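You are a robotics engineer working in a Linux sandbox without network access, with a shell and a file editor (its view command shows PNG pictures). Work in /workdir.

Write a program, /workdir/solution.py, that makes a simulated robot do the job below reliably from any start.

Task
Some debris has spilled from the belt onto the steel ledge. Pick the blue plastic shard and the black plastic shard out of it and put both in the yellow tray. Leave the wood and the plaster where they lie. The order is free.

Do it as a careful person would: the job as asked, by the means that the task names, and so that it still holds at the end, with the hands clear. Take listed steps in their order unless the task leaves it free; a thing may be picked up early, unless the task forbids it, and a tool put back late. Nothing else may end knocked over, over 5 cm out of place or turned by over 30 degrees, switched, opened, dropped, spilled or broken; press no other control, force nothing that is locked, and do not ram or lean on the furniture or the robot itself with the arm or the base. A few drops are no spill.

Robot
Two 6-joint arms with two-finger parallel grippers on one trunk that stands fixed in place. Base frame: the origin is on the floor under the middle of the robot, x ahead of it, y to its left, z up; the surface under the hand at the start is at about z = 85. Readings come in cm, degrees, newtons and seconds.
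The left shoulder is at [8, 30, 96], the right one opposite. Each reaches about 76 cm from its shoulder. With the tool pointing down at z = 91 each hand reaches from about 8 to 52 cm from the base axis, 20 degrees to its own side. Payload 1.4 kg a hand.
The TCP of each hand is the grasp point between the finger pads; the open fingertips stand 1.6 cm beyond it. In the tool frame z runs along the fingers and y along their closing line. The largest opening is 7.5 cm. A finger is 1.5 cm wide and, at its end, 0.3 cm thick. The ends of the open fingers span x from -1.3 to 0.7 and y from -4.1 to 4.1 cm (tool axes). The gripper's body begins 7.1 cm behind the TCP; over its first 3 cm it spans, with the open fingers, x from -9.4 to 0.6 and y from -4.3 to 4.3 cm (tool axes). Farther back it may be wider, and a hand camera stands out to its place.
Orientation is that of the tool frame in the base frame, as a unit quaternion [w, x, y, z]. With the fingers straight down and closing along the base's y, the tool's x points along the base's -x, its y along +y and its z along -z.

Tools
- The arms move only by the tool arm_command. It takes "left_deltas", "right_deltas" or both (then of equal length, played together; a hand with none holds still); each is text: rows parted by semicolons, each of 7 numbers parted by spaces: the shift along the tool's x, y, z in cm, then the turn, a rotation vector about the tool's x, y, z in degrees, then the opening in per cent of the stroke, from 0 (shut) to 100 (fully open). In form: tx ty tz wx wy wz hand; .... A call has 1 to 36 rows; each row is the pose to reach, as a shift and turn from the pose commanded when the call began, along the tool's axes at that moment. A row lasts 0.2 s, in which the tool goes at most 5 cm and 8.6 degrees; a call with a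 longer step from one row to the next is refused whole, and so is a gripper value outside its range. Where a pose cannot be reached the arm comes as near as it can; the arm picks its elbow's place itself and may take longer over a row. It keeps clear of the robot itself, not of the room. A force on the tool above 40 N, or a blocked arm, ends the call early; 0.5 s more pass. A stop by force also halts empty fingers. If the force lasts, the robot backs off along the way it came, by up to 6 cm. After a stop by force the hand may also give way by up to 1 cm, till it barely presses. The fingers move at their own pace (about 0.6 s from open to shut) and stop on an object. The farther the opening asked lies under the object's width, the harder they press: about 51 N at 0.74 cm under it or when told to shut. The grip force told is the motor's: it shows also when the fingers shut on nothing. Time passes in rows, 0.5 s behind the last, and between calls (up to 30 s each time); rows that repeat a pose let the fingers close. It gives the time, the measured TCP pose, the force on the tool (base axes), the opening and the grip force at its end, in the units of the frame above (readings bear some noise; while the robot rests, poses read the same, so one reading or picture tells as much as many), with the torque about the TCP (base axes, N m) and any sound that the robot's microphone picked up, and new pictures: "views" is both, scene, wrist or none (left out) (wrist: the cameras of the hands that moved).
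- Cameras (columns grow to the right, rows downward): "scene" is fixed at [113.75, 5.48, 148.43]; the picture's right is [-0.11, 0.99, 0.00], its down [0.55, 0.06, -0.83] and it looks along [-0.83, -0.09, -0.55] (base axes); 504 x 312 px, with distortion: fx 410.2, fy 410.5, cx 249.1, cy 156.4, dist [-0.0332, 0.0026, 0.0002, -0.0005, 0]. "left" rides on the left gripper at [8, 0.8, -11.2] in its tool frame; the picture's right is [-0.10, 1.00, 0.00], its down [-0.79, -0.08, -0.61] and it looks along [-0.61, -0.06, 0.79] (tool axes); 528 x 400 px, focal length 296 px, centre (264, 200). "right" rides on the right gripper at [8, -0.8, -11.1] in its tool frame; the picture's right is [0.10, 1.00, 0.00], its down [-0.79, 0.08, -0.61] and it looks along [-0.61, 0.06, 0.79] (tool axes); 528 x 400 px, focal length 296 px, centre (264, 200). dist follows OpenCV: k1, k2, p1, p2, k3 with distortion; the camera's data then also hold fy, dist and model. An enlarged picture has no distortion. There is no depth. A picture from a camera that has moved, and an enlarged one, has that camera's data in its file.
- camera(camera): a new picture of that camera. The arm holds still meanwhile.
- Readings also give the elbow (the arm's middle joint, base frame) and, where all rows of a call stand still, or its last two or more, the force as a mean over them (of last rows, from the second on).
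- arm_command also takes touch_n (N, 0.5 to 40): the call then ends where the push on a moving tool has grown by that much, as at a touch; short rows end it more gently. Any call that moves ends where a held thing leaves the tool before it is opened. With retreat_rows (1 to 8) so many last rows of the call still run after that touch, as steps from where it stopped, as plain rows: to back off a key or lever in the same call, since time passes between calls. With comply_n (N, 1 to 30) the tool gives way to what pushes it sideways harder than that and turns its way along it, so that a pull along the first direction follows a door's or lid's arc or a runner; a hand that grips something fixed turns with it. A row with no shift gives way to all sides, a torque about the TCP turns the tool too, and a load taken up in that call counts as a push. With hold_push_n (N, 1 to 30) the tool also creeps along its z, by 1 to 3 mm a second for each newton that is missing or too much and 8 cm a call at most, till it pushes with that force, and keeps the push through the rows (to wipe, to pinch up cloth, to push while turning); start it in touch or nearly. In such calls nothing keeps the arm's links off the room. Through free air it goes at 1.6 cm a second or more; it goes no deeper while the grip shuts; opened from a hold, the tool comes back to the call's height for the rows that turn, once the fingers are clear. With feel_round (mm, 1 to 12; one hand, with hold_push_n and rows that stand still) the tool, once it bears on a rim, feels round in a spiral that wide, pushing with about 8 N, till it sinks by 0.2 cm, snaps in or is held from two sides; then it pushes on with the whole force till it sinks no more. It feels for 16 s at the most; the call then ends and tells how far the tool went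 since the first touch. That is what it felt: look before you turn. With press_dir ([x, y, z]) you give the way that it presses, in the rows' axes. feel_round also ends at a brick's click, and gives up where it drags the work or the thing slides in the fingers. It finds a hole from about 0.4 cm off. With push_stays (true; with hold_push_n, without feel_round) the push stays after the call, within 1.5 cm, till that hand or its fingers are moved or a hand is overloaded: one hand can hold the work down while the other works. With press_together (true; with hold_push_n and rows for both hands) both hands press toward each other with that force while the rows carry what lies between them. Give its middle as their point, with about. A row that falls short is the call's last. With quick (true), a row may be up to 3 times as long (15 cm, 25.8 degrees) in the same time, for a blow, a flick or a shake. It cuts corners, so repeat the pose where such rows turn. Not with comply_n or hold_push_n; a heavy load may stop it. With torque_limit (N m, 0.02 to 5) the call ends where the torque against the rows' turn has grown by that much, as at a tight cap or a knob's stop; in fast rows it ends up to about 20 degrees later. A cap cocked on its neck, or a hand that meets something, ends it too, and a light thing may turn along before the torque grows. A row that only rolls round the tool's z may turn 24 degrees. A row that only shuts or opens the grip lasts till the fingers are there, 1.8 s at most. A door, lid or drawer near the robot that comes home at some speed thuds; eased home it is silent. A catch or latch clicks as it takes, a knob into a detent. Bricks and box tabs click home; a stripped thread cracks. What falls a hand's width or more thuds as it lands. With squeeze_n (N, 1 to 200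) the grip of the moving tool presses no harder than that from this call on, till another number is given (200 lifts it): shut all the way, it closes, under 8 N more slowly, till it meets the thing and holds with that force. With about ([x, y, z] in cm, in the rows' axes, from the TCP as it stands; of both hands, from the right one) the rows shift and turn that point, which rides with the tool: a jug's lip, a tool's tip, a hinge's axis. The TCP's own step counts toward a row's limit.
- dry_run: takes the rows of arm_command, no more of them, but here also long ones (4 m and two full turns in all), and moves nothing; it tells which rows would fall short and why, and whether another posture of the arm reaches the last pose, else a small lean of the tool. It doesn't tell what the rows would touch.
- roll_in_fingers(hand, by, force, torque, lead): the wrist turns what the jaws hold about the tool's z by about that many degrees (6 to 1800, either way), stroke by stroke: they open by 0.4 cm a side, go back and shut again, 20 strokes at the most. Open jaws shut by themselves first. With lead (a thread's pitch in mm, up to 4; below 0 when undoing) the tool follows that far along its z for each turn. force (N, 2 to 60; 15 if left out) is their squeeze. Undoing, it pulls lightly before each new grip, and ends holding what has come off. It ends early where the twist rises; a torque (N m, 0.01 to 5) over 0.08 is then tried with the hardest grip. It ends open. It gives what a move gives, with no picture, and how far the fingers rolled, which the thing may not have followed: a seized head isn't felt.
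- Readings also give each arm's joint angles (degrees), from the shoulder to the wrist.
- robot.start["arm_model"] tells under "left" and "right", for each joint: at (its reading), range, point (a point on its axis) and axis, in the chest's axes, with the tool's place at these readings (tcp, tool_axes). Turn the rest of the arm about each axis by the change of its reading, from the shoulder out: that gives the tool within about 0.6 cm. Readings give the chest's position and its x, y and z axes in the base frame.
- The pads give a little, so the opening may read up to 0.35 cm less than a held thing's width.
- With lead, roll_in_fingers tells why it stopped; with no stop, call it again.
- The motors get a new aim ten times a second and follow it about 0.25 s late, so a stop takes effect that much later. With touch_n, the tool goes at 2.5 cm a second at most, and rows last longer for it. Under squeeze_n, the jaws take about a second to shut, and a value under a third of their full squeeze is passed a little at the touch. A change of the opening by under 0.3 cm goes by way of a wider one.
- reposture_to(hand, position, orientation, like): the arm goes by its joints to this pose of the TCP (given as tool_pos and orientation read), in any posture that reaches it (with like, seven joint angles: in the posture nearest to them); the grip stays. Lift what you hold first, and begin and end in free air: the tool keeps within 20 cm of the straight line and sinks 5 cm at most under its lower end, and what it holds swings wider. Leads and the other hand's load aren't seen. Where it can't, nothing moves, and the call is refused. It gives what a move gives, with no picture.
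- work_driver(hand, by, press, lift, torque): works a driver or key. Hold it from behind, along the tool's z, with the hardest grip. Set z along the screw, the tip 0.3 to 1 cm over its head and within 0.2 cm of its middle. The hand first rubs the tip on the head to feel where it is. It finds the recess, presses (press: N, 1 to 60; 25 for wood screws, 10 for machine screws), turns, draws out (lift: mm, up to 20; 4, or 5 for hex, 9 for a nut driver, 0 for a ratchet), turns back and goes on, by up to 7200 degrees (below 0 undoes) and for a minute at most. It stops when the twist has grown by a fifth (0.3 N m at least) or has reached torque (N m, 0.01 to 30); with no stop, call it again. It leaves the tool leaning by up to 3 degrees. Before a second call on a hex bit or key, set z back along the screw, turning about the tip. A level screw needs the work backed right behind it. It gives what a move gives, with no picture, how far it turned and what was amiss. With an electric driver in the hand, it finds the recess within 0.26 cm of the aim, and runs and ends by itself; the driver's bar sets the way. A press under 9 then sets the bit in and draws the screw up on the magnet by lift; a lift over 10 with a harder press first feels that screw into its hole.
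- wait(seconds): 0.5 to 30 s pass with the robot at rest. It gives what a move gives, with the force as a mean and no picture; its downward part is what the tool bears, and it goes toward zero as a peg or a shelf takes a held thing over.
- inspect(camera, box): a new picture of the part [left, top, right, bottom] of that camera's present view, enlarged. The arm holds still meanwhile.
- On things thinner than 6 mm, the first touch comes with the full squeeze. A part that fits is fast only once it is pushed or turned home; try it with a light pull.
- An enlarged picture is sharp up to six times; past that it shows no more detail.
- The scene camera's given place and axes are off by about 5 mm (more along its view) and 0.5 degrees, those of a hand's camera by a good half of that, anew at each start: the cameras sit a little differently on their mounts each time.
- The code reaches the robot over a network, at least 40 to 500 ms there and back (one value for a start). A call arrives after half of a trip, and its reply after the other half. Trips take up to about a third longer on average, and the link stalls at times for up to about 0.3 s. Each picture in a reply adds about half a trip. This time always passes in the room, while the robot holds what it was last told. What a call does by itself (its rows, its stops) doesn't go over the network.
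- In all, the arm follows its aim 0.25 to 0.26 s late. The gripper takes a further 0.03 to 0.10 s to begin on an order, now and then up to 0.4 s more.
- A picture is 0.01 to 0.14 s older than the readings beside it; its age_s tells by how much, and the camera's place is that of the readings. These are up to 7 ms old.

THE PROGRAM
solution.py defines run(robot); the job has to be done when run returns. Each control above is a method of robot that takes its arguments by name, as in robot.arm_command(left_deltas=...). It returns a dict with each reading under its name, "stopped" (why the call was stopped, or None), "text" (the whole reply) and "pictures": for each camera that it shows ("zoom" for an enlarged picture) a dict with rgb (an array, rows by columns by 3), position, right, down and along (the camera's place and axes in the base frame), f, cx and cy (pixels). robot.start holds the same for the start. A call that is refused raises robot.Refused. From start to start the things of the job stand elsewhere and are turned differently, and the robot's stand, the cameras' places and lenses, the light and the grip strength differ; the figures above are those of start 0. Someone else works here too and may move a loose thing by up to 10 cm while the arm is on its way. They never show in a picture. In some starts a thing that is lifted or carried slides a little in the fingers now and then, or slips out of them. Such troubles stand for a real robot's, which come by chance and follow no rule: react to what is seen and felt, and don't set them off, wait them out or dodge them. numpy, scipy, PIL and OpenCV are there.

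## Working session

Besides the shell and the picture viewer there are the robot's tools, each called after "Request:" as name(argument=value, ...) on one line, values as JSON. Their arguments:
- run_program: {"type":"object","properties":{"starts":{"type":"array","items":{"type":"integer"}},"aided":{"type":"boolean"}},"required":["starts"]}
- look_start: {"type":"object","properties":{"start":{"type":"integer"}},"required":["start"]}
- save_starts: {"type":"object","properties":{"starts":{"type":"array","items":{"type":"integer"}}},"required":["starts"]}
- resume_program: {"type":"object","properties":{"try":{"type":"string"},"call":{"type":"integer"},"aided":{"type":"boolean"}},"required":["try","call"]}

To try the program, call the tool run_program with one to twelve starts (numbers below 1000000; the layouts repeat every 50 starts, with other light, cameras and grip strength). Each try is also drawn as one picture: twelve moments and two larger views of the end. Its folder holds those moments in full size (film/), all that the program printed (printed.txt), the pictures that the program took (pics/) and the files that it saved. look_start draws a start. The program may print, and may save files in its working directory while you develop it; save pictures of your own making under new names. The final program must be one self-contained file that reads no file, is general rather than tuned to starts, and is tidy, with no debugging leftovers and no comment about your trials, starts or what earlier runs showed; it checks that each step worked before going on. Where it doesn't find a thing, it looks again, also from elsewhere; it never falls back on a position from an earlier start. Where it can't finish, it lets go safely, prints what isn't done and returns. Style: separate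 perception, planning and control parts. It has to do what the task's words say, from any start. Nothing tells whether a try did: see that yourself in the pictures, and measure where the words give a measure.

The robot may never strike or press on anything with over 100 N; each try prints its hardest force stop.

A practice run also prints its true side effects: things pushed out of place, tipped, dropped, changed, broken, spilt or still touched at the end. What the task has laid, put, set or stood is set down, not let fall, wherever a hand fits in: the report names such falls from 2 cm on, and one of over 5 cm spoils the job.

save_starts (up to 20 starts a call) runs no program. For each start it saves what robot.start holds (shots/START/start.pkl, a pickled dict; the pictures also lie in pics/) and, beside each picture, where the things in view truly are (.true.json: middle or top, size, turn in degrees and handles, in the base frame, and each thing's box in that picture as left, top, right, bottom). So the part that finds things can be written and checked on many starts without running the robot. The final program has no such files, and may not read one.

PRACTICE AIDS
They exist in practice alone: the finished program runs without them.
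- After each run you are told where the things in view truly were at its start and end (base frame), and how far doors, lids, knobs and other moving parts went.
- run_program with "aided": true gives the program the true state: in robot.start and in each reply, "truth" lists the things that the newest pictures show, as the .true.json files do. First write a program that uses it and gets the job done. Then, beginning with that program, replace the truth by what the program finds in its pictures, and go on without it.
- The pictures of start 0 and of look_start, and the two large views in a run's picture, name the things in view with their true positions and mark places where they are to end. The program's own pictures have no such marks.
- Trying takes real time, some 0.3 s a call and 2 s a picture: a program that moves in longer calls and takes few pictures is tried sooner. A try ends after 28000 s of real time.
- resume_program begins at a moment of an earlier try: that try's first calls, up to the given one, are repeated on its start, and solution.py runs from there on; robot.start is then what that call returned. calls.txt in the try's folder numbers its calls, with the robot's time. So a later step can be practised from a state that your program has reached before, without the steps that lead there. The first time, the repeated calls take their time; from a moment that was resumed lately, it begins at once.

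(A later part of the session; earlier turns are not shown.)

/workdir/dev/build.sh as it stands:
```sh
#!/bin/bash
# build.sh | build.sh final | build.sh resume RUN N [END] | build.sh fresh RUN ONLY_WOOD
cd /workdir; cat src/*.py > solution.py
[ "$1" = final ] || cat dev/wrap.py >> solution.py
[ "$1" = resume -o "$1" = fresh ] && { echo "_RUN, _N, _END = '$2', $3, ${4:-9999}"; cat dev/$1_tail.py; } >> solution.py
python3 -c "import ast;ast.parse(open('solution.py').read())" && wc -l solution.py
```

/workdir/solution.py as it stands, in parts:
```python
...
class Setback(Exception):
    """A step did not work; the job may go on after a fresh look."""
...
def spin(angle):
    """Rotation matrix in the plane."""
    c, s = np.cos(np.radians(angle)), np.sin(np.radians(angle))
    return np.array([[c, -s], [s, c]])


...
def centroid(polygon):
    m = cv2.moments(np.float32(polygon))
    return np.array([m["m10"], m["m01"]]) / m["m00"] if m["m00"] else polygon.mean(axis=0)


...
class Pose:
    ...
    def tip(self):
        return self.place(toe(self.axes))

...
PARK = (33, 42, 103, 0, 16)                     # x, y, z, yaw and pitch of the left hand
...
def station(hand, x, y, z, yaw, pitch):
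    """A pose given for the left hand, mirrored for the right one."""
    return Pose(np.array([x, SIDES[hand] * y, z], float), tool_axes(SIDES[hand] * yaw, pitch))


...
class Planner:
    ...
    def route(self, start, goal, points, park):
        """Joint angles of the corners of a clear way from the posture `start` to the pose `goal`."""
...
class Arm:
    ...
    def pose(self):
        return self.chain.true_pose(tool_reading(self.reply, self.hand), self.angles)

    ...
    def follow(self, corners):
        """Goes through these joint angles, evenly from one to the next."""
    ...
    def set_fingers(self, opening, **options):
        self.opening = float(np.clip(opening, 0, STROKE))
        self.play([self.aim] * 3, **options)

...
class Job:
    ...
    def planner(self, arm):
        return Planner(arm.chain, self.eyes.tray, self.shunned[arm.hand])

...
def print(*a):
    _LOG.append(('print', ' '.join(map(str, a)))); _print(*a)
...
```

Request:
run_program(starts=[52,107,59,53,67,66,65,60,55,50,68,63], aided=true)

```text
start 52: the program ran to its end; ended at 319 s after 119 calls; force stops 0; side effects: none; picture: runs/024_start52/film.png
truly, at the start (base frame, cm): plastic shard middle [51.7, 30.7, 85.1], turned 7.0 degrees; plastic tray middle [44.9, 7.4, 88.7], turned 92.0 degrees; plastic shard middle [49.0, -21.5, 85.4], turned 156.0 degrees; chipboard chip middle [40.0, -20.8, 85.4], turned -90.0 degrees; pine stick middle [39.0, 46.0, 85.4], turned -50.0 degrees; plywood chip middle [54.0, -23.9, 85.6], turned -90.0 degrees; small plasterboard piece middle [54.0, 49.0, 85.4], turned -90.0 degrees; weathered splinter middle [72.0, -29.3, 86.5], turned -117.0 degrees; chipboard chip middle [69.8, -43.8, 86.8], turned -130.0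 degrees; pine splinter middle [72.6, -40.5, 86.8], turned -103.0 degrees; pine splinter middle [53.8, 30.6, 85.5], turned 0.0 degrees; weathered splinter middle [70.7, -47.1, 89.2], turned -127.0 degrees; chipboard piece middle [74.7, -28.3, 85.6], turned -66.0 degrees; pine splinter middle [75.8, -30.5, 86.5], turned -127.0 degrees; plaster lump middle [74.6, -19.9, 85.4], turned -155.0 degrees; weathered offcut middle [76.5, -39.5, 85.7], turned -154.0 degrees
truly, at the end (base frame, cm): plastic shard middle [43.3, 13.0, 85.5], turned -20.0 degrees; plastic tray middle [44.8, 7.2, 88.7], turned 92.0 degrees; plastic shard middle [39.1, -1.8, 85.8], turned -166.0 degrees; pine stick middle [39.0, 46.0, 85.4], turned -50.0 degrees; small plasterboard piece middle [54.0, 49.0, 85.4], turned -90.0 degrees; chipboard chip middle [40.0, -20.8, 85.4], turned -90.0 degrees; pine splinter middle [54.6, 30.2, 85.2], turned -5.0 degrees; plywood chip middle [54.0, -23.9, 85.6], turned -90.0 degrees; chipboard chip middle [69.8, -43.8, 86.8], turned -130.0 degrees; weathered splinter middle [70.7, -47.1, 89.2], turned -127.0 degrees; pine splinter middle [71.2, 38.8, 85.2], turned -66.0 degrees; pine splinter middle [70.7, 32.8, 85.3], turned -48.0 degrees; pine splinter middle [69.9, 55.7, 85.2], turned -90.0 degrees; pine splinter middle [72.6, -40.5, 86.8], turned -103.0 degrees; weathered splinter middle [72.0, -29.3, 86.5], turned -117.0 degrees
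the black shard lies in the tray
the blue shard lies in the tray

start 107: the program ran to its end; ended at 318 s after 120 calls; force stops 0; side effects: none; picture: runs/024_start107/film.png
truly, at the start (base frame, cm): plastic shard middle [53.1, 31.5, 85.1], turned 31.0 degrees; plastic tray middle [44.2, 4.8, 88.7], turned 91.0 degrees; plastic shard middle [38.4, -17.9, 85.4], turned -85.0 degrees; chipboard chip middle [40.0, -25.8, 85.4], turned -90.0 degrees; plywood chip middle [54.0, -28.9, 85.6], turned -90.0 degrees; pine stick middle [39.0, 41.0, 85.4], turned -50.0 degrees; small plasterboard piece middle [54.0, 44.0, 85.4], turned -90.0 degrees; weathered splinter middle [72.0, -34.3, 86.5], turned -117.0 degrees; pine splinter middle [55.1, 32.3, 85.5], turned 24.0 degrees; chipboard piece middle [74.7, -33.3, 85.6], turned -66.0 degrees; weathered offcut middle [73.9, -16.8, 85.7], turned -136.0 degrees; weathered offcut middle [76.5, -44.5, 85.7], turned -154.0 degrees; pine block middle [76.7, -45.3, 88.6], turned -114.0 degrees; plaster lump middle [75.1, -10.0, 86.9], turned -149.0 degrees; pine splinter middle [69.9, 50.7, 85.2], turned -90.0 degrees; pine stick middle [82.0, -34.5, 88.5], turned -132.0 degrees
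truly, at the end (base frame, cm): plastic shard middle [42.6, 10.9, 85.5], turned -21.0 degrees; plastic tray middle [44.1, 4.9, 88.7], turned 91.0 degrees; plastic shard middle [40.2, -3.9, 85.8], turned 41.0 degrees; pine stick middle [39.0, 41.0, 85.4], turned -50.0 degrees; chipboard chip middle [40.0, -25.8, 85.4], turned -90.0 degrees; small plasterboard piece middle [54.0, 44.0, 85.4], turned -90.0 degrees; plywood chip middle [54.0, -28.9, 85.6], turned -90.0 degrees; pine splinter middle [55.5, 32.3, 85.2], turned 23.0 degrees; chipboard chip middle [69.8, -48.8, 86.8], turned -130.0 degrees; pine splinter middle [69.9, 50.7, 85.2], turned -90.0 degrees; weathered splinter middle [70.7, -52.1, 89.2], turned -127.0 degrees; pine splinter middle [71.2, 33.8, 85.2], turned -66.0 degrees; weathered splinter middle [72.0, -34.3, 86.5], turned -117.0 degrees; pine splinter middle [70.7, 27.8, 85.3], turned -48.0 degrees
the black shard lies in the tray
the blue shard lies in the tray

start 59: the program ran to its end; ended at 357 s after 128 calls; force stops 0; side effects: none; picture: runs/024_start59/film.png
truly, at the start (base frame, cm): plastic shard middle [54.1, 19.4, 85.1], turned 45.0 degrees; plastic tray middle [46.3, -3.7, 88.7], turned -87.0 degrees; plastic shard middle [51.6, -31.2, 85.4], turned -81.0 degrees; pine stick middle [39.0, 31.0, 85.4], turned -50.0 degrees; chipboard chip middle [40.0, -35.8, 85.4], turned -90.0 degrees; small plasterboard piece middle [54.0, 34.0, 85.4], turned -90.0 degrees; plywood chip middle [54.0, -38.9, 85.6], turned -90.0 degrees; pine splinter middle [55.8, 20.6, 85.5], turned 38.0 degrees; weathered offcut middle [73.9, -26.8, 85.7], turned -136.0 degrees; plaster lump middle [74.1, -26.0, 86.9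], turned -62.0 degrees; weathered splinter middle [72.0, -44.3, 86.5], turned -117.0 degrees; plaster lump middle [74.6, -34.9, 85.4], turned -155.0 degrees; pine splinter middle [75.8, -30.2, 86.7], turned -158.0 degrees; plaster lump middle [75.1, -20.0, 86.9], turned -149.0 degrees; pine splinter middle [70.8, 10.0, 85.3], turned -34.0 degrees; chipboard piece middle [74.7, -43.3, 85.6], turned -66.0 degrees
truly, at the end (base frame, cm): plastic shard middle [42.2, 4.7, 85.5], turned -34.0 degrees; plastic tray middle [46.3, -3.6, 88.7], turned -87.0 degrees; plastic shard middle [44.2, -10.7, 85.8], turned 29.0 degrees; chipboard chip middle [40.0, -35.8, 85.4], turned -90.0 degrees; pine stick middle [39.0, 31.0, 85.4], turned -50.0 degrees; plywood chip middle [54.0, -38.9, 85.6], turned -90.0 degrees; small plasterboard piece middle [54.0, 34.0, 85.4], turned -90.0 degrees; pine splinter middle [56.1, 20.9, 85.2], turned 35.0 degrees; pine splinter middle [69.9, 40.7, 85.2], turned -90.0 degrees; weathered splinter middle [72.0, -44.3, 86.5], turned -117.0 degrees; chipboard chip middle [69.8, -58.8, 86.8], turned -130.0 degrees; pine splinter middle [72.6, -55.5, 86.8], turned -103.0 degrees; weathered splinter middle [70.7, -62.1, 89.2], turned -127.0 degrees
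truly, parts that move: emergency stop slides from 0 (shut) to 8 (open) mm: 0 at the start, 0 to 0 on the way, 0 at the end; belt stop button slides from 0 (shut) to 4 (open) mm: -0 at the start, -0 to -0 on the way, -0 at the end
the black shard lies in the tray
the blue shard lies in the tray

start 53: the program ran to its end; ended at 267 s after 100 calls; force stops 0; side effects: none; picture: runs/024_start53/film.png
truly, at the start (base frame, cm): plastic shard middle [41.8, 24.4, 85.1], turned 103.0 degrees; plastic tray middle [43.5, 1.1, 88.7], turned -174.0 degrees; plastic shard middle [38.9, -25.1, 85.4], turned 131.0 degrees; chipboard chip middle [40.0, -30.8, 85.4], turned -90.0 degrees; pine splinter middle [41.8, 26.5, 85.5], turned 96.0 degrees; pine stick middle [39.0, 36.0, 85.4], turned -50.0 degrees; plywood chip middle [54.0, -33.9, 85.6], turned -90.0 degrees; small plasterboard piece middle [54.0, 39.0, 85.4], turned -90.0 degrees; pine splinter middle [70.7, 22.8, 85.3], turned -48.0 degrees; weathered splinter middle [72.0, -39.3, 86.5], turned -117.0 degrees; pine splinter middle [69.9, 45.7, 85.2], turned -90.0 degrees; weathered offcut middle [73.9, -21.8, 85.7], turned -136.0 degrees; pine splinter middle [75.4, 33.0, 85.2], turned -38.0 degrees; pine splinter middle [75.8, -25.2, 86.7], turned -158.0 degrees; chipboard piece middle [74.7, -38.3, 85.6], turned -66.0 degrees; pine splinter middle [75.8, -40.5, 86.5], turned -127.0 degrees
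truly, at the end (base frame, cm): plastic shard middle [43.3, 3.9, 85.5], turned 121.0 degrees; plastic tray middle [43.6, 1.2, 88.7], turned -174.0 degrees; pine stick middle [39.0, 36.0, 85.4], turned -50.0 degrees; chipboard chip middle [40.0, -30.8, 85.4], turned -90.0 degrees; pine splinter middle [43.6, 28.5, 85.2], turned 96.0 degrees; small plasterboard piece middle [54.0, 39.0, 85.4], turned -90.0 degrees; plywood chip middle [54.0, -33.9, 85.6], turned -90.0 degrees; emergency stop middle [40.0, 76.5, 94.1], slid to 0.0 (shut 0.0, open 0.8); pine splinter middle [69.9, 45.7, 85.2], turned -90.0 degrees; chipboard chip middle [69.8, -53.8, 86.8], turned -130.0 degrees; weathered splinter middle [72.0, -39.3, 86.5], turned -117.0 degrees; weathered splinter middle [70.7, -57.1, 89.2], turned -127.0 degrees; pine splinter middle [71.2, 28.8, 85.2], turned -66.0 degrees; pine splinter middle [72.6, -50.5, 86.8], turned -103.0 degrees; pine splinter middle [70.7, 22.8, 85.3], turned -48.0 degrees
truly, parts that move: emergency stop slides from 0 (shut) to 8 (open) mm: 0 at the start, 0 to 0 on the way, 0 at the end
the black shard lies in the tray
the blue shard lies in the tray

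start 67: the program ran to its end; ended at 257 s after 105 calls; force stops 0; side effects: none; picture: runs/024_start67/film.png
truly, at the start (base frame, cm): plastic shard middle [48.8, 27.6, 85.1], turned -177.0 degrees; plastic tray middle [49.1, 0.6, 88.7], turned -109.0 degrees; plastic shard middle [47.6, -36.5, 85.4], turned 23.0 degrees; chipboard chip middle [45.0, -30.8, 85.4], turned -90.0 degrees; pine stick middle [44.0, 36.0, 85.4], turned -50.0 degrees; plywood chip middle [59.0, -33.9, 85.6], turned -90.0 degrees; pine splinter middle [46.7, 27.9, 85.5], turned 176.0 degrees; small plasterboard piece middle [59.0, 39.0, 85.4], turned -90.0 degrees; weathered splinter middle [77.0, -39.3, 86.5], turned -117.0 degrees; weathered offcut middle [78.9, -21.8, 85.7], turned -136.0 degrees; plaster lump middle [79.6, -29.9, 85.4], turned -155.0 degrees; pine splinter middle [74.9, 45.7, 85.2], turned -90.0 degrees; pine splinter middle [80.8, -25.2, 86.7], turned -158.0 degrees; chipboard piece middle [79.7, -38.3, 85.6], turned -66.0 degrees; chipboard chip middle [74.8, -53.8, 86.8], turned -130.0 degrees; pine splinter middle [80.8, -40.5, 86.5], turned -127.0 degrees
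truly, at the end (base frame, cm): plastic shard middle [47.6, 10.8, 85.5], turned 161.0 degrees; plastic tray middle [49.0, 0.8, 88.7], turned -109.0 degrees; plastic shard middle [41.3, -8.2, 85.8], turned 35.0 degrees; pine stick middle [44.0, 36.0, 85.4], turned -50.0 degrees; chipboard chip middle [45.0, -30.8, 85.4], turned -90.0 degrees; pine splinter middle [44.4, 29.5, 85.2], turned 174.0 degrees; small plasterboard piece middle [59.0, 39.0, 85.4], turned -90.0 degrees; plywood chip middle [59.0, -33.9, 85.6], turned -90.0 degrees; emergency stop middle [45.0, 76.5, 94.1], slid to 0.0 (shut 0.0, open 0.8)
truly, parts that move: emergency stop slides from 0 (shut) to 8 (open) mm: 0 at the start, 0 to 0 on the way, 0 at the end
the black shard lies in the tray
the blue shard lies in the tray

start 66: the program ran to its end; ended at 459 s after 178 calls; force stops 0; side effects: none; picture: runs/024_start66/film.png
truly, at the start (base frame, cm): plastic shard middle [64.3, 29.0, 85.1], turned 88.0 degrees; plastic tray middle [46.8, 2.2, 88.7], turned -81.0 degrees; plastic shard middle [56.6, -21.0, 85.4], turned 135.0 degrees; chipboard chip middle [45.0, -30.8, 85.4], turned -90.0 degrees; pine stick middle [44.0, 36.0, 85.4], turned -50.0 degrees; plywood chip middle [59.0, -33.9, 85.6], turned -90.0 degrees; small plasterboard piece middle [59.0, 39.0, 85.4], turned -90.0 degrees; pine splinter middle [76.2, 28.8, 85.2], turned -66.0 degrees; pine splinter middle [75.7, 22.8, 85.3], turned -48.0 degrees; pine splinter middle [74.9, 45.7, 85.2], turned -90.0 degrees; pine splinter middle [75.8, 15.0, 85.3], turned -34.0 degrees; weathered offcut middle [78.9, -21.8, 85.7], turned -136.0 degrees; plaster lump middle [79.6, -29.9, 85.4],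 turned -155.0 degrees; plaster lump middle [79.1, -21.0, 86.9], turned -62.0 degrees; pine splinter middle [80.4, 33.0, 85.2], turned -38.0 degrees; pine splinter middle [80.8, -25.2, 86.7], turned -158.0 degrees
truly, at the end (base frame, cm): plastic shard middle [42.0, 10.0, 85.5], turned -28.0 degrees; plastic tray middle [46.9, 2.6, 88.7], turned -81.0 degrees; plastic shard middle [47.0, -3.2, 85.8], turned -146.0 degrees; pine stick middle [44.0, 36.0, 85.4], turned -50.0 degrees; chipboard chip middle [45.0, -30.8, 85.4], turned -90.0 degrees; small plasterboard piece middle [59.0, 39.0, 85.4], turned -90.0 degrees; plywood chip middle [59.0, -33.9, 85.6], turned -90.0 degrees; pine splinter middle [63.2, 31.5, 85.2], turned 84.0 degrees; emergency stop middle [45.0, 76.5, 94.1], slid to 0.0 (shut 0.0, open 0.8)
truly, parts that move: emergency stop slides from 0 (shut) to 8 (open) mm: 0 at the start, 0 to 0 on the way, 0 at the end
the black shard lies in the tray
the blue shard lies in the tray

start 65: the program ran to its end; ended at 406 s after 157 calls; force stops 0; side effects: none; picture: runs/024_start65/film.png
truly, at the start (base frame, cm): plastic shard middle [56.6, 34.9, 85.1], turned 35.0 degrees; plastic tray middle [53.9, 14.5, 88.7], turned -90.0 degrees; plastic shard middle [58.1, -16.8, 85.4], turned 3.0 degrees; chipboard chip middle [45.0, -20.8, 85.4], turned -90.0 degrees; plywood chip middle [59.0, -23.9, 85.6], turned -90.0 degrees; pine stick middle [44.0, 46.0, 85.4], turned -50.0 degrees; pine splinter middle [58.5, 35.7, 85.5], turned 28.0 degrees; small plasterboard piece middle [59.0, 49.0, 85.4], turned -90.0 degrees; weathered splinter middle [77.0, -29.3, 86.5], turned -117.0 degrees; chipboard chip middle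 [74.8, -43.8, 86.8], turned -130.0 degrees; weathered splinter middle [75.7, -47.1, 89.2], turned -127.0 degrees; chipboard piece middle [79.7, -28.3, 85.6], turned -66.0 degrees; pine splinter middle [80.8, -30.5, 86.5], turned -127.0 degrees; weathered offcut middle [78.9, -11.8, 85.7], turned -136.0 degrees; weathered offcut middle [81.5, -39.5, 85.7], turned -154.0 degrees; pine block middle [81.7, -40.3, 88.6], turned -114.0 degrees
truly, at the end (base frame, cm): plastic shard middle [49.6, 23.4, 85.5], turned -4.0 degrees; plastic tray middle [53.9, 14.5, 88.7], turned -90.0 degrees; plastic shard middle [49.0, 5.9, 85.8], turned 15.0 degrees; pine stick middle [44.0, 46.0, 85.4], turned -50.0 degrees; chipboard chip middle [45.0, -20.8, 85.4], turned -90.0 degrees; pine splinter middle [58.3, 36.1, 85.2], turned 28.0 degrees; small plasterboard piece middle [59.0, 49.0, 85.4], turned -90.0 degrees; plywood chip middle [59.0, -23.9, 85.6], turned -90.0 degrees; chipboard chip middle [74.8, -43.8, 86.8], turned -130.0 degrees; weathered splinter middle [75.7, -47.1, 89.2], turned -127.0 degrees
the black shard lies in the tray
the blue shard lies in the tray

start 60: the program ran to its end; ended at 308 s after 121 calls; force stops 0; side effects: none; picture: runs/024_start60/film.png
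truly, at the start (base frame, cm): plastic shard middle [60.4, 26.7, 85.1], turned -62.0 degrees; plastic tray middle [45.9, 2.3, 88.7], turned -90.0 degrees; plastic shard middle [44.5, -21.9, 85.4], turned 64.0 degrees; chipboard chip middle [45.0, -30.8, 85.4], turned -90.0 degrees; pine stick middle [44.0, 36.0, 85.4], turned -50.0 degrees; plywood chip middle [59.0, -33.9, 85.6], turned -90.0 degrees; small plasterboard piece middle [59.0, 39.0, 85.4], turned -90.0 degrees; pine splinter middle [61.1, 24.7, 85.5], turned -69.0 degrees; pine splinter middle [74.9, 45.7, 85.2], turned -90.0 degrees
truly, at the end (base frame, cm): plastic shard middle [42.8, 9.5, 85.5], turned 156.0 degrees; plastic tray middle [45.9, 2.3, 88.7], turned -90.0 degrees; plastic shard middle [46.0, -4.2, 85.8], turned -54.0 degrees; pine stick middle [44.0, 36.0, 85.4], turned -50.0 degrees; chipboard chip middle [45.0, -30.8, 85.4], turned -90.0 degrees; small plasterboard piece middle [59.0, 39.0, 85.4], turned -90.0 degrees; plywood chip middle [59.0, -33.9, 85.6], turned -90.0 degrees; pine splinter middle [61.2, 24.9, 85.2], turned -72.0 degrees
the black shard lies in the tray
the blue shard lies in the tray

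start 55: the program ran to its end; ended at 371 s after 164 calls; force stops 0; side effects: none; picture: runs/024_start55/film.png
truly, at the start (base frame, cm): plastic shard middle [56.7, 29.9, 85.1], turned -150.0 degrees; plastic tray middle [43.2, 5.8, 88.7], turned -81.0 degrees; plastic shard middle [39.3, -19.5, 85.4], turned 159.0 degrees; chipboard chip middle [40.0, -25.8, 85.4], turned -90.0 degrees; pine stick middle [39.0, 41.0, 85.4], turned -50.0 degrees; plywood chip middle [54.0, -28.9, 85.6], turned -90.0 degrees; pine splinter middle [54.7, 29.2, 85.5], turned -157.0 degrees; small plasterboard piece middle [54.0, 44.0, 85.4], turned -90.0 degrees; pine splinter middle [70.7, 27.8, 85.3], turned -48.0 degrees; weathered splinter middle [72.0, -34.3, 86.5], turned -117.0 degrees; pine splinter middle [70.8, 20.0, 85.3], turned -34.0 degrees; chipboard chip middle [69.8, -48.8, 86.8], turned -130.0 degrees; plaster lump middle [74.6, -24.9, 85.4], turned -155.0 degrees; chipboard piece middle [74.7, -33.3, 85.6], turned -66.0 degrees; pine splinter middle [72.6, -45.5, 86.8], turned -103.0 degrees; pine splinter middle [75.8, -35.5, 86.5], turned -127.0 degrees
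truly, at the end (base frame, cm): plastic shard middle [40.9, 11.3, 85.5], turned 159.0 degrees; plastic tray middle [43.0, 5.8, 88.7], turned -82.0 degrees; plastic shard middle [40.2, -3.5, 85.8], turned -139.0 degrees; pine stick middle [39.0, 41.0, 85.4], turned -50.0 degrees; chipboard chip middle [40.0, -25.8, 85.4], turned -90.0 degrees; small plasterboard piece middle [54.0, 44.0, 85.4], turned -90.0 degrees; plywood chip middle [54.0, -28.9, 85.6], turned -90.0 degrees; pine splinter middle [55.9, 29.6, 85.2], turned -159.0 degrees; chipboard chip middle [69.8, -48.8, 86.8], turned -130.0 degrees; weathered splinter middle [70.7, -52.1, 89.2], turned -127.0 degrees; pine splinter middle [69.9, 50.7, 85.2], turned -90.0 degrees; pine splinter middle [71.2, 33.8, 85.2], turned -66.0 degrees; pine splinter middle [72.6, -45.5, 86.8], turned -103.0 degrees; weathered splinter middle [72.0, -34.3, 86.5], turned -117.0 degrees; pine splinter middle [70.7, 27.8, 85.3], turned -48.0 degrees
the black shard lies in the tray
the blue shard lies in the tray

start 50: the program ran to its end; ended at 312 s after 129 calls; force stops 0; side effects: none; picture: runs/024_start50/film.png
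truly, at the start (base frame, cm): plastic shard middle [49.5, 23.1, 85.1], turned -48.0 degrees; plastic tray middle [48.2, 0.7, 88.7], turned 84.0 degrees; plastic shard middle [61.4, -23.4, 85.4], turned -145.0 degrees; chipboard chip middle [45.0, -30.8, 85.4], turned -90.0 degrees; pine stick middle [44.0, 36.0, 85.4], turned -50.0 degrees; plywood chip middle [59.0, -33.9, 85.6], turned -90.0 degrees; small plasterboard piece middle [59.0, 39.0, 85.4], turned -90.0 degrees; pine splinter middle [76.2, 28.8, 85.2], turned -66.0 degrees; pine splinter middle [75.7, 22.8, 85.3], turned -48.0 degrees; pine splinter middle [74.9, 45.7, 85.2], turned -90.0 degrees; pine splinter middle [75.8, 15.0, 85.3], turned -34.0 degrees; weathered offcut middle [78.9, -21.8, 85.7], turned -136.0 degrees; pine splinter middle [80.4, 33.0, 85.2], turned -38.0 degrees; pine splinter middle [81.1, 42.7, 85.3], turned -95.0 degrees
truly, at the end (base frame, cm): plastic shard middle [43.6, 11.8, 85.5], turned 128.0 degrees; plastic tray middle [48.2, 0.7, 88.7], turned 84.0 degrees; plastic shard middle [51.3, -1.2, 85.8], turned -143.0 degrees; pine stick middle [44.0, 36.0, 85.4], turned -50.0 degrees; chipboard chip middle [45.0, -30.8, 85.4], turned -90.0 degrees; pine splinter middle [50.9, 22.7, 85.2], turned -61.0 degrees; small plasterboard piece middle [59.0, 39.0, 85.4], turned -90.0 degrees; plywood chip middle [59.0, -33.9, 85.6], turned -90.0 degrees; emergency stop middle [45.0, 76.5, 94.1], slid to 0.0 (shut 0.0, open 0.8)
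truly, parts that move: emergency stop slides from 0 (shut) to 8 (open) mm: 0 at the start, 0 to 0 on the way, 0 at the end
the black shard lies in the tray
the blue shard lies in the tray

start 68: the program ran to its end; ended at 591 s after 224 calls; force stops 0; side effects: none; picture: runs/024_start68/film.png
truly, at the start (base frame, cm): plastic shard middle [49.2, 18.3, 85.1], turned -93.0 degrees; plastic tray middle [55.3, -4.9, 88.7], turned -101.0 degrees; plastic shard middle [67.3, -26.9, 85.4], turned 135.0 degrees; pine stick middle [49.0, 31.0, 85.4], turned -50.0 degrees; chipboard chip middle [50.0, -35.8, 85.4], turned -90.0 degrees; pine splinter middle [48.7, 16.3, 85.5], turned -100.0 degrees; small plasterboard piece middle [64.0, 34.0, 85.4], turned -90.0 degrees; plywood chip middle [64.0, -38.9, 85.6], turned -90.0 degrees; pine splinter middle [79.9, 40.7, 85.2], turned -90.0 degrees; pine splinter middle [81.2, 23.8, 85.2], turned -66.0 degrees; pine splinter middle [80.7, 17.8, 85.3], turned -48.0 degrees; weathered offcut middle [83.9, -26.8, 85.7], turned -136.0 degrees
truly, at the end (base frame, cm): plastic shard middle [53.6, -4.4, 85.5], turned -121.0 degrees; plastic tray middle [55.3, -4.9, 88.7], turned -101.0 degrees; plastic shard middle [51.1, -13.2, 85.8], turned 175.0 degrees; chipboard chip middle [50.0, -35.8, 85.4], turned -90.0 degrees; pine stick middle [49.0, 31.0, 85.4], turned -50.0 degrees; pine splinter middle [45.5, 16.2, 85.2], turned -100.0 degrees; plywood chip middle [64.0, -38.9, 85.6], turned -90.0 degrees; small plasterboard piece middle [64.0, 34.0, 85.4], turned -90.0 degrees
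the black shard lies in the tray
the blue shard lies in the tray

start 63: the program ran to its end; ended at 249 s after 108 calls; force stops 0; side effects: none; picture: runs/024_start63/film.png
truly, at the start (base frame, cm): plastic shard middle [53.9, 36.5, 85.1], turned -52.0 degrees; plastic tray middle [44.1, 11.1, 88.7], turned -81.0 degrees; plastic shard middle [54.4, -15.8, 85.4], turned 180.0 degrees; chipboard chip middle [40.0, -20.8, 85.4], turned -90.0 degrees; plywood chip middle [54.0, -23.9, 85.6], turned -90.0 degrees; pine stick middle [39.0, 46.0, 85.4], turned -50.0 degrees; small plasterboard piece middle [54.0, 49.0, 85.4], turned -90.0 degrees; weathered splinter middle [72.0, -29.3, 86.5], turned -117.0 degrees; chipboard chip middle [69.8, -43.8, 86.8], turned -130.0 degrees; pine splinter middle [54.8, 34.6, 85.5], turned -60.0 degrees; chipboard piece middle [74.7, -28.3, 85.6], turned -66.0 degrees; pine splinter middle [75.8, -30.5, 86.5], turned -127.0 degrees; weathered offcut middle [76.5, -39.5, 85.7], turned -154.0 degrees; pine block middle [76.7, -40.3, 88.6], turned -114.0 degrees; weathered offcut middle [73.9, -11.8, 85.7], turned -136.0 degrees; pine splinter middle [75.8, -15.2, 86.7], turned -158.0 degrees
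truly, at the end (base frame, cm): plastic shard middle [40.8, 17.5, 85.5], turned 165.0 degrees; plastic tray middle [44.1, 11.1, 88.7], turned -81.0 degrees; plastic shard middle [41.7, 1.8, 85.8], turned -167.0 degrees; pine stick middle [39.0, 46.0, 85.4], turned -50.0 degrees; small plasterboard piece middle [54.0, 49.0, 85.4], turned -90.0 degrees; chipboard chip middle [40.0, -20.8, 85.4], turned -90.0 degrees; pine splinter middle [58.2, 34.6, 85.2], turned -71.0 degrees; plywood chip middle [54.0, -23.9, 85.6], turned -90.0 degrees; chipboard chip middle [69.8, -43.8, 86.8], turned -130.0 degrees; pine splinter middle [71.2, 38.8, 85.2], turned -66.0 degrees; pine splinter middle [70.7, 32.8, 85.3], turned -48.0 degrees; pine splinter middle [69.9, 55.7, 85.2], turned -90.0 degrees; pine splinter middle [72.6, -40.5, 86.8], turned -103.0 degrees; weathered splinter middle [72.0, -29.3, 86.5], turned -117.0 degrees; pine splinter middle [72.2, -57.2, 86.7], turned -3.0 degrees; pine splinter middle [70.8, 25.0, 85.3], turned -34.0 degrees
the black shard lies in the tray
the blue shard lies in the tray
```

```bash
cd /workdir; python3 dev/sum.py 024
```

```text
024_start107 SS |17 r black y-90p-0c1...w2.3w1.6w1.6w1.6 |47 l slide y-0p8c7... |64 l wood y45p4c4...w1.4 |86 l blue y24p-0c2...w3.2w3.2w3.2w3.2 W0.6/0 calls 120 cpu 72 wood 0.4cm -1deg tray 0.1cm 0deg
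024_start50 SS |17 r black y30p24c4....w1.6w1.6w1.6w1.6 |53 l slide y45p4c12... |72 l wood y-35p16c8...w1.4 |95 l blue y114p-0c6...w3.8w3.1w3.1w3.1 W1.7/-6 calls 129 cpu 76 wood 1.4cm -6deg tray 0.0cm 0deg
024_start52 SS |17 r black y-30p-0c0...w2.6w1.6w1.6w1.6 |50 l slide y60p4c9... |66 l wood y10p4c6...w1.4 |85 l blue y6p-0c2...w4.7w3.3w3.3w3.2 W1.4/0 calls 119 cpu 70 wood 0.9cm -5deg tray 0.2cm 0deg
024_start53 SS |17 r black y-54p-0c1...w1.8w1.6w1.6w1.6 |49 l wood y-65p-0c4...w1.4 |68 l blue y-84p4c2...w3.9w3.4w3.4w3.3 W2.3/0 calls 100 cpu 55 wood 2.7cm 0deg tray 0.1cm 0deg
024_start55 SS |17 r black y-24p-0c0...w2.5w1.9w1.6w1.6 |48 l slide y-0p24c18.... |75 l slide y-0p24c8... |91 l wood y45p8c5....w1.4 |121 l blue y12p8c4....w5.2w3.4w3.4w3.4 W1.8/0 calls 164 cpu 87 wood 1.3cm -2deg tray 0.2cm -1deg
024_start59 SS |17 r black y-84p-0c1...w1.6w1.6w1.6w1.6 |51 l slide y90p-10c8... |67 l wood y60p-0c3...w1.4 |90 l blue y42p-0c2...w3.3w3.3w3.3w3.3 W0.8/-6 calls 128 cpu 75 wood 0.4cm -3deg tray 0.1cm 0deg
024_start60 SS |17 r black y-108p-4c3...w2.4w1.6w1.6w1.6 |50 l slide y-0p24c10... |66 l wood y-45p16c7...w1.3 |86 l blue y114p-0c5...w3.2w3.2w3.2w3.2 W0.5/-6 calls 121 cpu 81 wood 0.2cm -3deg tray 0.0cm 0deg
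024_start63 SS |17 r black y-6p16c2...w1.6w1.6w1.6w1.6 |51 l wood y-40p8c3....w1.4 |76 l blue y120p4c2...w3.3w3.3w3.3w3.3 W3.8/-12 calls 108 cpu 56 wood 3.4cm -11deg tray 0.0cm 0deg
024_start65 SS |17 r black y-0p24c3...w1.6w1.6w1.6w1.6 |54 l slide y120p-25c10... |72 l slide y90p-16c8... |90 l wood y45p8c7...w1.4 |109 l slide y45p-0c5... |125 l blue y36p-0c5...w3.4w3.4w3.4w3.4 W0.8/0 calls 157 cpu 101 wood 0.4cm 0deg tray 0.0cm 0deg
024_start66 SS |17 r slide y-0p24c6... |36 r black y-42p8c4...w1.6w1.6w1.6w1.6 |67 l slide y-0p35c13... |85 l slide y-0p24c11... |102 l slide y-0p16c8... |119 l wood y100p-4c6...w1.4 |143 l blue y90p-4c4...w3.3w3.3w3.3w3.2 W1.8/0 calls 178 cpu 138 wood 1.7cm 3deg tray 0.4cm 0deg
024_start67 SS |17 r black y18p-0c0...w1.6w1.6w1.6w1.6 |49 l wood y20p-0c2...w1.4 |71 l blue y-6p4c1...w4.6w3.3w3.3w3.3 W3.0/0 calls 105 cpu 50 wood 2.8cm -2deg tray 0.2cm 0deg
024_start68 SS |19 r slide y30p40c10..... |53 r slide y15p30c8.... |76 r slide y15p30c7.... |100 r slide y-0p24c6... |116 l wood y100p-16c12....w1.4 |141 l slide y45p-0c6... |158 l blue y84p-0c5...w3.2w3.2w3.1w3.1 |188 r black y-48p8c3...w1.6w1.6w1.6w1.6 W3.7/0 calls 224 cpu 150 wood 3.2cm 0deg tray 0.0cm 0deg
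```

```bash
cd /workdir && cat > dev/hook_tail.py <<'E'

# ---- dev hooks: lose each shard once on its way, and pretend the wood lay elsewhere
_go, _see, _S = Job.go, Job.see_to_wood, {}
def _hooked_go(s, arm, goal):
    import inspect
    if arm.load is None or inspect.stack(0)[1].function != 'put_in_tray' or arm.hand in _S: return _go(s, arm, goal)
    _S[arm.hand] = 1; rng = _S.setdefault('rng', np.random.default_rng(int(abs(arm.robot.start['left_tool_pos'][0]) * 1000) % 9973))
    c = s.planner(arm).route(arm.angles, goal, arm.points, station(arm.hand, *PARK)); share = rng.uniform(0.15, 0.9) * (len(c) - 1); k = int(share)
    arm.follow([*c[:k + 1], c[k] + (share - k) * (c[k + 1] - c[k])])
    arm.set_fingers(arm.width + 1.5); arm.set_fingers(0)
    raise Setback(f'hook: dropped at {arm.pose.tip.round(1)}')
def _hooked_see(s):
    if 'wood' not in _S:
        _S['wood'] = 1; rng = _S.setdefault('rng', np.random.default_rng(1)); m = centroid(s.wood_home); a = rng.choice([0, 45, -70, 150]); d = rng.uniform(3, 5) * spin(rng.uniform(90, 270))[:, 0]
        s.wood_home = (s.wood_home - m) @ spin(a).T + m + d; print('hook: wood home', m.round(1), '+', d.round(1), a)
    _see(s)
Job.go, Job.see_to_wood = _hooked_go, _hooked_see
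E
dev/build.sh; cat dev/hook_tail.py >> solution.py
```

```text
1861 solution.py
```

Request:
run_program(starts=[101,103,104,111,114,119], aided=true)

```text
start 101: the program ran to its end; ended at 479 s after 198 calls; force stops 0; side effects: chip batten was pushed out of place; shard was dropped, not set down; plastic shard was let fall 10 cm into its place; picture: runs/025_start101/film.png
truly, at the start (base frame, cm): plastic shard middle [45.3, 30.6, 85.1], turned -178.0 degrees; plastic tray middle [44.0, 11.7, 88.7], turned 173.0 degrees; plastic shard middle [45.7, -26.7, 85.4], turned -47.0 degrees; chipboard chip middle [40.0, -25.8, 85.4], turned -90.0 degrees; pine splinter middle [43.3, 30.9, 85.5], turned 175.0 degrees; plywood chip middle [54.0, -28.9, 85.6], turned -90.0 degrees; small plasterboard piece middle [54.0, 44.0, 85.4], turned -90.0 degrees; pine stick middle [39.0, 41.0, 85.4], turned -50.0 degrees; pine splinter middle [70.7, 27.8, 85.3], turned -48.0 degrees; pine splinter middle [71.2, 33.8, 85.2], turned -66.0 degrees; pine splinter middle [75.4, 38.0, 85.2], turned -38.0 degrees; pine splinter middle [69.9, 50.7, 85.2], turned -90.0 degrees; pine splinter middle [76.1, 47.7, 85.3], turned -95.0 degrees; weathered splinter middle [72.0, -34.3, 86.5], turned -117.0 degrees; weathered splinter middle [82.2, 34.2, 85.3], turned -42.0 degrees; plastic trim piece middle [83.2, 28.8, 86.8], turned -30.0 degrees
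truly, at the end (base frame, cm): plastic shard middle [44.2, 20.2, 85.5], turned -170.0 degrees; plastic tray middle [44.0, 11.7, 88.7], turned 173.0 degrees; plastic shard middle [35.3, 8.5, 85.8], turned -130.0 degrees; pine stick middle [39.0, 41.0, 85.4], turned -50.0 degrees; pine splinter middle [38.8, 31.1, 85.2], turned 95.0 degrees; chipboard chip middle [40.0, -25.8, 85.4], turned -90.0 degrees; small plasterboard piece middle [54.0, 44.0, 85.4], turned -90.0 degrees; plywood chip middle [54.0, -28.9, 85.6], turned -90.0 degrees; chipboard chip middle [69.8, -48.8, 86.8], turned -130.0 degrees; pine splinter middle [69.9, 50.7, 85.2], turned -90.0 degrees; weathered splinter middle [70.7, -52.1, 89.2], turned -127.0 degrees; pine splinter middle [71.2, 33.8, 85.2], turned -66.0 degrees; weathered splinter middle [72.0, -34.3, 86.5], turned -117.0 degrees; pine splinter middle [70.7, 27.8, 85.3], turned -48.0 degrees
truly, parts that move: emergency stop slides from 0 (shut) to 8 (open) mm: 0 at the start, 0 to 0 on the way, 0 at the end
black shard: hook: dropped at [ 45.3 -26.6  92.1]
right hand: the fingers hold nothing
blue shard: hook: dropped at [45.6 21.8 95.6]
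left hand: the fingers hold nothing
hook: wood home [43.2 30.6] + [-4.7  0.6] -70
the black shard lies in the tray
the blue shard lies in the tray

start 103: the program ran to its end; ended at 419 s after 166 calls; force stops 0; side effects: chip batten was pushed out of place; picture: runs/025_start103/film.png
truly, at the start (base frame, cm): plastic shard middle [41.8, 24.4, 85.1], turned 103.0 degrees; plastic tray middle [43.5, 1.1, 88.7], turned -174.0 degrees; plastic shard middle [38.9, -25.1, 85.4], turned 131.0 degrees; chipboard chip middle [40.0, -30.8, 85.4], turned -90.0 degrees; pine splinter middle [41.8, 26.5, 85.5], turned 96.0 degrees; pine stick middle [39.0, 36.0, 85.4], turned -50.0 degrees; plywood chip middle [54.0, -33.9, 85.6], turned -90.0 degrees; small plasterboard piece middle [54.0, 39.0, 85.4], turned -90.0 degrees; pine splinter middle [69.9, 45.7, 85.2], turned -90.0 degrees; weathered offcut middle [73.9, -21.8, 85.7], turned -136.0 degrees; weathered offcut middle [76.5, -49.5, 85.7], turned -154.0 degrees
truly, at the end (base frame, cm): plastic shard middle [43.0, 3.7, 85.5], turned 120.0 degrees; plastic tray middle [43.4, 1.0, 88.7], turned -174.0 degrees; plastic shard middle [37.4, -2.3, 85.8], turned 46.0 degrees; pine stick middle [39.0, 36.0, 85.4], turned -50.0 degrees; chipboard chip middle [40.0, -30.8, 85.4], turned -90.0 degrees; pine splinter middle [39.9, 22.7, 85.2], turned -114.0 degrees; small plasterboard piece middle [54.0, 39.0, 85.4], turned -90.0 degrees; plywood chip middle [54.0, -33.9, 85.6], turned -90.0 degrees; chipboard chip middle [69.8, -53.8, 86.8], turned -130.0 degrees; weathered splinter middle [72.0, -39.3, 86.5], turned -117.0 degrees; weathered splinter middle [70.7, -57.1, 89.2],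 turned -127.0 degrees; pine splinter middle [71.2, 28.8, 85.2], turned -66.0 degrees
truly, parts that move: emergency stop slides from 0 (shut) to 8 (open) mm: 0 at the start, 0 to 0 on the way, 0 at the end
black shard: hook: dropped at [ 36.6 -25.1  94.1]
right hand: the fingers hold nothing
blue shard: hook: dropped at [46.1 23.1 99.4]
left hand: the fingers hold nothing
hook: wood home [41.9 26.9] + [-1.6 -3. ] 150
the black shard lies in the tray
the blue shard lies in the tray

start 104: the program ran to its end; ended at 522 s after 213 calls; force stops 0; side effects: none; picture: runs/025_start104/film.png
truly, at the start (base frame, cm): plastic shard middle [49.1, 27.1, 85.1], turned 99.0 degrees; plastic tray middle [47.0, 5.0, 88.7], turned -90.0 degrees; plastic shard middle [47.8, -20.5, 85.4], turned -120.0 degrees; chipboard chip middle [40.0, -25.8, 85.4], turned -90.0 degrees; pine splinter middle [49.1, 29.2, 85.5], turned 92.0 degrees; pine stick middle [39.0, 41.0, 85.4], turned -50.0 degrees; plywood chip middle [54.0, -28.9, 85.6], turned -90.0 degrees; small plasterboard piece middle [54.0, 44.0, 85.4], turned -90.0 degrees; weathered splinter middle [72.0, -34.3, 86.5], turned -117.0 degrees; chipboard chip middle [69.8, -48.8, 86.8], turned -130.0 degrees; plaster lump middle [74.6, -24.9, 85.4], turned -155.0 degrees; chipboard piece middle [74.7, -33.3, 85.6], turned -66.0 degrees; weathered offcut middle [73.9, -16.8, 85.7], turned -136.0 degrees; pine splinter middle [75.8, -35.5, 86.5], turned -127.0 degrees; pine splinter middle [69.9, 50.7, 85.2], turned -90.0 degrees; plaster lump middle [74.1, -16.0, 86.9], turned -62.0 degrees
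truly, at the end (base frame, cm): plastic shard middle [43.9, 13.3, 85.5], turned -28.0 degrees; plastic tray middle [46.9, 5.0, 88.7], turned -90.0 degrees; plastic shard middle [42.4, -3.5, 85.8], turned 98.0 degrees; pine stick middle [39.1, 41.1, 85.4], turned -49.0 degrees; chipboard chip middle [40.0, -25.8, 85.4], turned -90.0 degrees; pine splinter middle [50.8, 32.0, 85.2], turned 86.0 degrees; small plasterboard piece middle [54.0, 44.0, 85.4], turned -90.0 degrees; plywood chip middle [54.0, -28.9, 85.6], turned -90.0 degrees; weathered splinter middle [70.7, -52.1, 89.2], turned -127.0 degrees; weathered splinter middle [72.0, -34.3, 86.5], turned -117.0 degrees
black shard: hook: dropped at [ 46.8 -21.5  91. ]
right hand: the fingers hold nothing
blue shard: hook: dropped at [ 37.7  38.2 100.6]
left hand: the fingers hold nothing
hook: wood home [49.3 29.1] + [-1.2  4.2] 0
the black shard lies in the tray
the blue shard lies in the tray

start 111: the program ran to its end; ended at 378 s after 173 calls; force stops 0; side effects: none; picture: runs/025_start111/film.png
truly, at the start (base frame, cm): plastic shard middle [42.8, 24.5, 85.1], turned 56.0 degrees; plastic tray middle [45.0, -7.5, 88.7], turned -99.0 degrees; plastic shard middle [45.1, -31.8, 85.4], turned -32.0 degrees; pine splinter middle [44.2, 26.0, 85.5], turned 49.0 degrees; pine stick middle [39.0, 36.0, 85.4], turned -50.0 degrees; chipboard chip middle [40.0, -30.8, 85.4], turned -90.0 degrees; small plasterboard piece middle [54.0, 39.0, 85.4], turned -90.0 degrees; plywood chip middle [54.0, -33.9, 85.6], turned -90.0 degrees; pine splinter middle [71.2, 28.8, 85.2], turned -66.0 degrees; pine splinter middle [70.7, 22.8, 85.3], turned -48.0 degrees; pine splinter middle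 [69.9, 45.7, 85.2], turned -90.0 degrees; pine splinter middle [70.8, 15.0, 85.3], turned -34.0 degrees; pine splinter middle [75.4, 33.0, 85.2], turned -38.0 degrees; pine splinter middle [76.1, 42.7, 85.3], turned -95.0 degrees; plaster lump middle [76.2, 48.9, 85.6], turned -39.0 degrees; chipboard chip middle [80.5, 38.7, 85.3], turned -62.0 degrees
truly, at the end (base frame, cm): plastic shard middle [42.1, 2.0, 85.5], turned 143.0 degrees; plastic tray middle [45.0, -7.4, 88.7], turned -99.0 degrees; plastic shard middle [42.4, -13.3, 85.8], turned 28.0 degrees; pine stick middle [39.0, 36.0, 85.4], turned -50.0 degrees; chipboard chip middle [40.0, -30.8, 85.4], turned -90.0 degrees; pine splinter middle [41.5, 25.3, 85.2], turned 46.0 degrees; small plasterboard piece middle [54.0, 39.0, 85.4], turned -90.0 degrees; plywood chip middle [54.0, -33.9, 85.6], turned -90.0 degrees; emergency stop middle [40.0, 76.5, 94.1], slid to 0.0 (shut 0.0, open 0.8); pine splinter middle [69.9, 45.7, 85.2], turned -90.0 degrees; chipboard chip middle [69.8, -53.8, 86.8], turned -130.0 degrees; weathered splinter middle [72.0, -39.3, 86.5], turned -117.0 degrees; weathered splinter middle [70.7, -57.1, 89.2], turned -127.0 degrees; pine splinter middle [71.2, 28.8, 85.2], turned -66.0 degrees
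truly, parts that move: emergency stop slides from 0 (shut) to 8 (open) mm: 0 at the start, 0 to 0 on the way, 0 at the end
black shard: hook: dropped at [ 45.6 -32.   91.8]
right hand: the fingers hold nothing
blue shard: hook: dropped at [40.4 23.9 94.7]
left hand: the fingers hold nothing
hook: wood home [44.1 25.2] + [-3.4 -0.4] 0
the black shard lies in the tray
the blue shard lies in the tray

start 114: the program ran to its end; ended at 314 s after 131 calls; force stops 0; side effects: chip batten was pushed out of place; shard was dropped, not set down; shard was dropped, not set down; plastic shard was let fall 10 cm into its place; plastic shard was let fall 9 cm into its place; picture: runs/025_start114/film.png
truly, at the start (base frame, cm): plastic shard middle [52.4, 38.9, 85.1], turned 139.0 degrees; plastic tray middle [43.0, 11.8, 88.7], turned -84.0 degrees; plastic shard middle [44.6, -10.7, 85.4], turned 116.0 degrees; chipboard chip middle [40.0, -20.8, 85.4], turned -90.0 degrees; plywood chip middle [54.0, -23.9, 85.6], turned -90.0 degrees; pine stick middle [39.0, 46.0, 85.4], turned -50.0 degrees; small plasterboard piece middle [54.0, 49.0, 85.4], turned -90.0 degrees; emergency stop middle [40.0, 86.5, 94.1], slid to 0.0 (shut 0.0, open 0.8); pine splinter middle [51.1, 40.5, 85.5], turned 132.0 degrees; weathered offcut middle [73.9, -11.8, 85.7], turned -136.0 degrees; pine offcut middle [77.1, -48.5, 85.7], turned -146.0 degrees; pine splinter middle [72.2, -57.2, 86.7], turned -3.0 degrees; plaster lump middle [75.1, -5.0, 86.9], turned -149.0 degrees; pine splinter middle [69.9, 55.7, 85.2], turned -90.0 degrees
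truly, at the end (base frame, cm): plastic shard middle [49.0, 16.6, 85.5], turned -79.0 degrees; plastic tray middle [43.0, 11.8, 88.7], turned -84.0 degrees; plastic shard middle [39.3, -2.9, 85.8], turned 115.0 degrees; pine stick middle [39.0, 46.0, 85.4], turned -50.0 degrees; pine splinter middle [48.7, 37.9, 85.2], turned 61.0 degrees; small plasterboard piece middle [54.0, 49.0, 85.4], turned -90.0 degrees; chipboard chip middle [40.0, -20.8, 85.4], turned -90.0 degrees; plywood chip middle [54.0, -23.9, 85.6], turned -90.0 degrees; pine splinter middle [71.2, 38.8, 85.2], turned -66.0 degrees; pine splinter middle [72.6, -40.5, 86.8], turned -103.0 degrees; pine splinter middle [70.7, 32.8, 85.3], turned -48.0 degrees; pine splinter middle [69.9, 55.7, 85.2], turned -90.0 degrees; pine splinter middle [72.2, -57.2, 86.7], turned -3.0 degrees
truly, parts that move: emergency stop slides from 0 (shut) to 8 (open) mm: 0 at the start, 0 to 0 on the way, 0 at the end
black shard: hook: dropped at [40.2 -4.7 96.1]
right hand: the fingers hold nothing
blue shard: hook: dropped at [48.8 28.5 95.8]
left hand: the fingers hold nothing
hook: wood home [51.1 40.5] + [-2.5 -3.5] -70
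the black shard lies in the tray
the blue shard lies in the tray

start 119: the program ran to its end; ended at 505 s after 217 calls; force stops 0; side effects: none; picture: runs/025_start119/film.png
truly, at the start (base frame, cm): plastic shard middle [46.3, 30.0, 85.1], turned -81.0 degrees; plastic tray middle [44.5, 11.4, 88.7], turned -179.0 degrees; plastic shard middle [49.2, -15.6, 85.4], turned -116.0 degrees; chipboard chip middle [40.0, -25.8, 85.4], turned -90.0 degrees; plywood chip middle [54.0, -28.9, 85.6], turned -90.0 degrees; pine stick middle [39.0, 41.0, 85.4], turned -50.0 degrees; small plasterboard piece middle [54.0, 44.0, 85.4], turned -90.0 degrees; weathered splinter middle [72.0, -34.3, 86.5], turned -117.0 degrees; chipboard chip middle [69.8, -48.8, 86.8], turned -130.0 degrees; pine splinter middle [46.3, 27.9, 85.5], turned -88.0 degrees; chipboard piece middle [74.7, -33.3, 85.6], turned -66.0 degrees; pine splinter middle [72.6, -45.5, 86.8], turned -103.0 degrees; weathered offcut middle [73.9, -16.8, 85.7], turned -136.0 degrees; pine splinter middle [75.8, -35.5, 86.5], turned -127.0 degrees; pine splinter middle [75.8, -20.2, 86.7], turned -158.0 degrees; weathered splinter middle [70.7, -52.1, 89.2], turned -127.0 degrees
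truly, at the end (base frame, cm): plastic shard middle [42.1, 13.1, 85.5], turned 163.0 degrees; plastic tray middle [44.5, 11.4, 88.7], turned -179.0 degrees; plastic shard middle [35.7, 7.5, 85.8], turned -101.0 degrees; pine stick middle [39.0, 41.0, 85.4], turned -50.0 degrees; pine splinter middle [44.7, 30.1, 85.2], turned -85.0 degrees; chipboard chip middle [40.0, -25.8, 85.4], turned -90.0 degrees; small plasterboard piece middle [54.0, 44.0, 85.4], turned -90.0 degrees; plywood chip middle [54.0, -28.9, 85.6], turned -90.0 degrees; chipboard chip middle [69.8, -48.8, 86.8], turned -130.0 degrees; weathered splinter middle [70.7, -52.1, 89.2], turned -127.0 degrees; weathered splinter middle [72.0, -34.3, 86.5], turned -117.0 degrees; pine splinter middle [71.2, 33.8, 85.2], turned -66.0 degrees; pine splinter middle [70.7, 27.8, 85.3], turned -48.0 degrees
black shard: hook: dropped at [ 49.2 -15.8  92.2]
right hand: the fingers hold nothing
blue shard: hook: dropped at [47.  30.4 92.4]
left hand: the fingers hold nothing
hook: wood home [47.3 27.9] + [-2.3  2.2] 150
the black shard lies in the tray
the blue shard lies in the tray
not done: the wood that lay on a shard was not seen back at its place
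```

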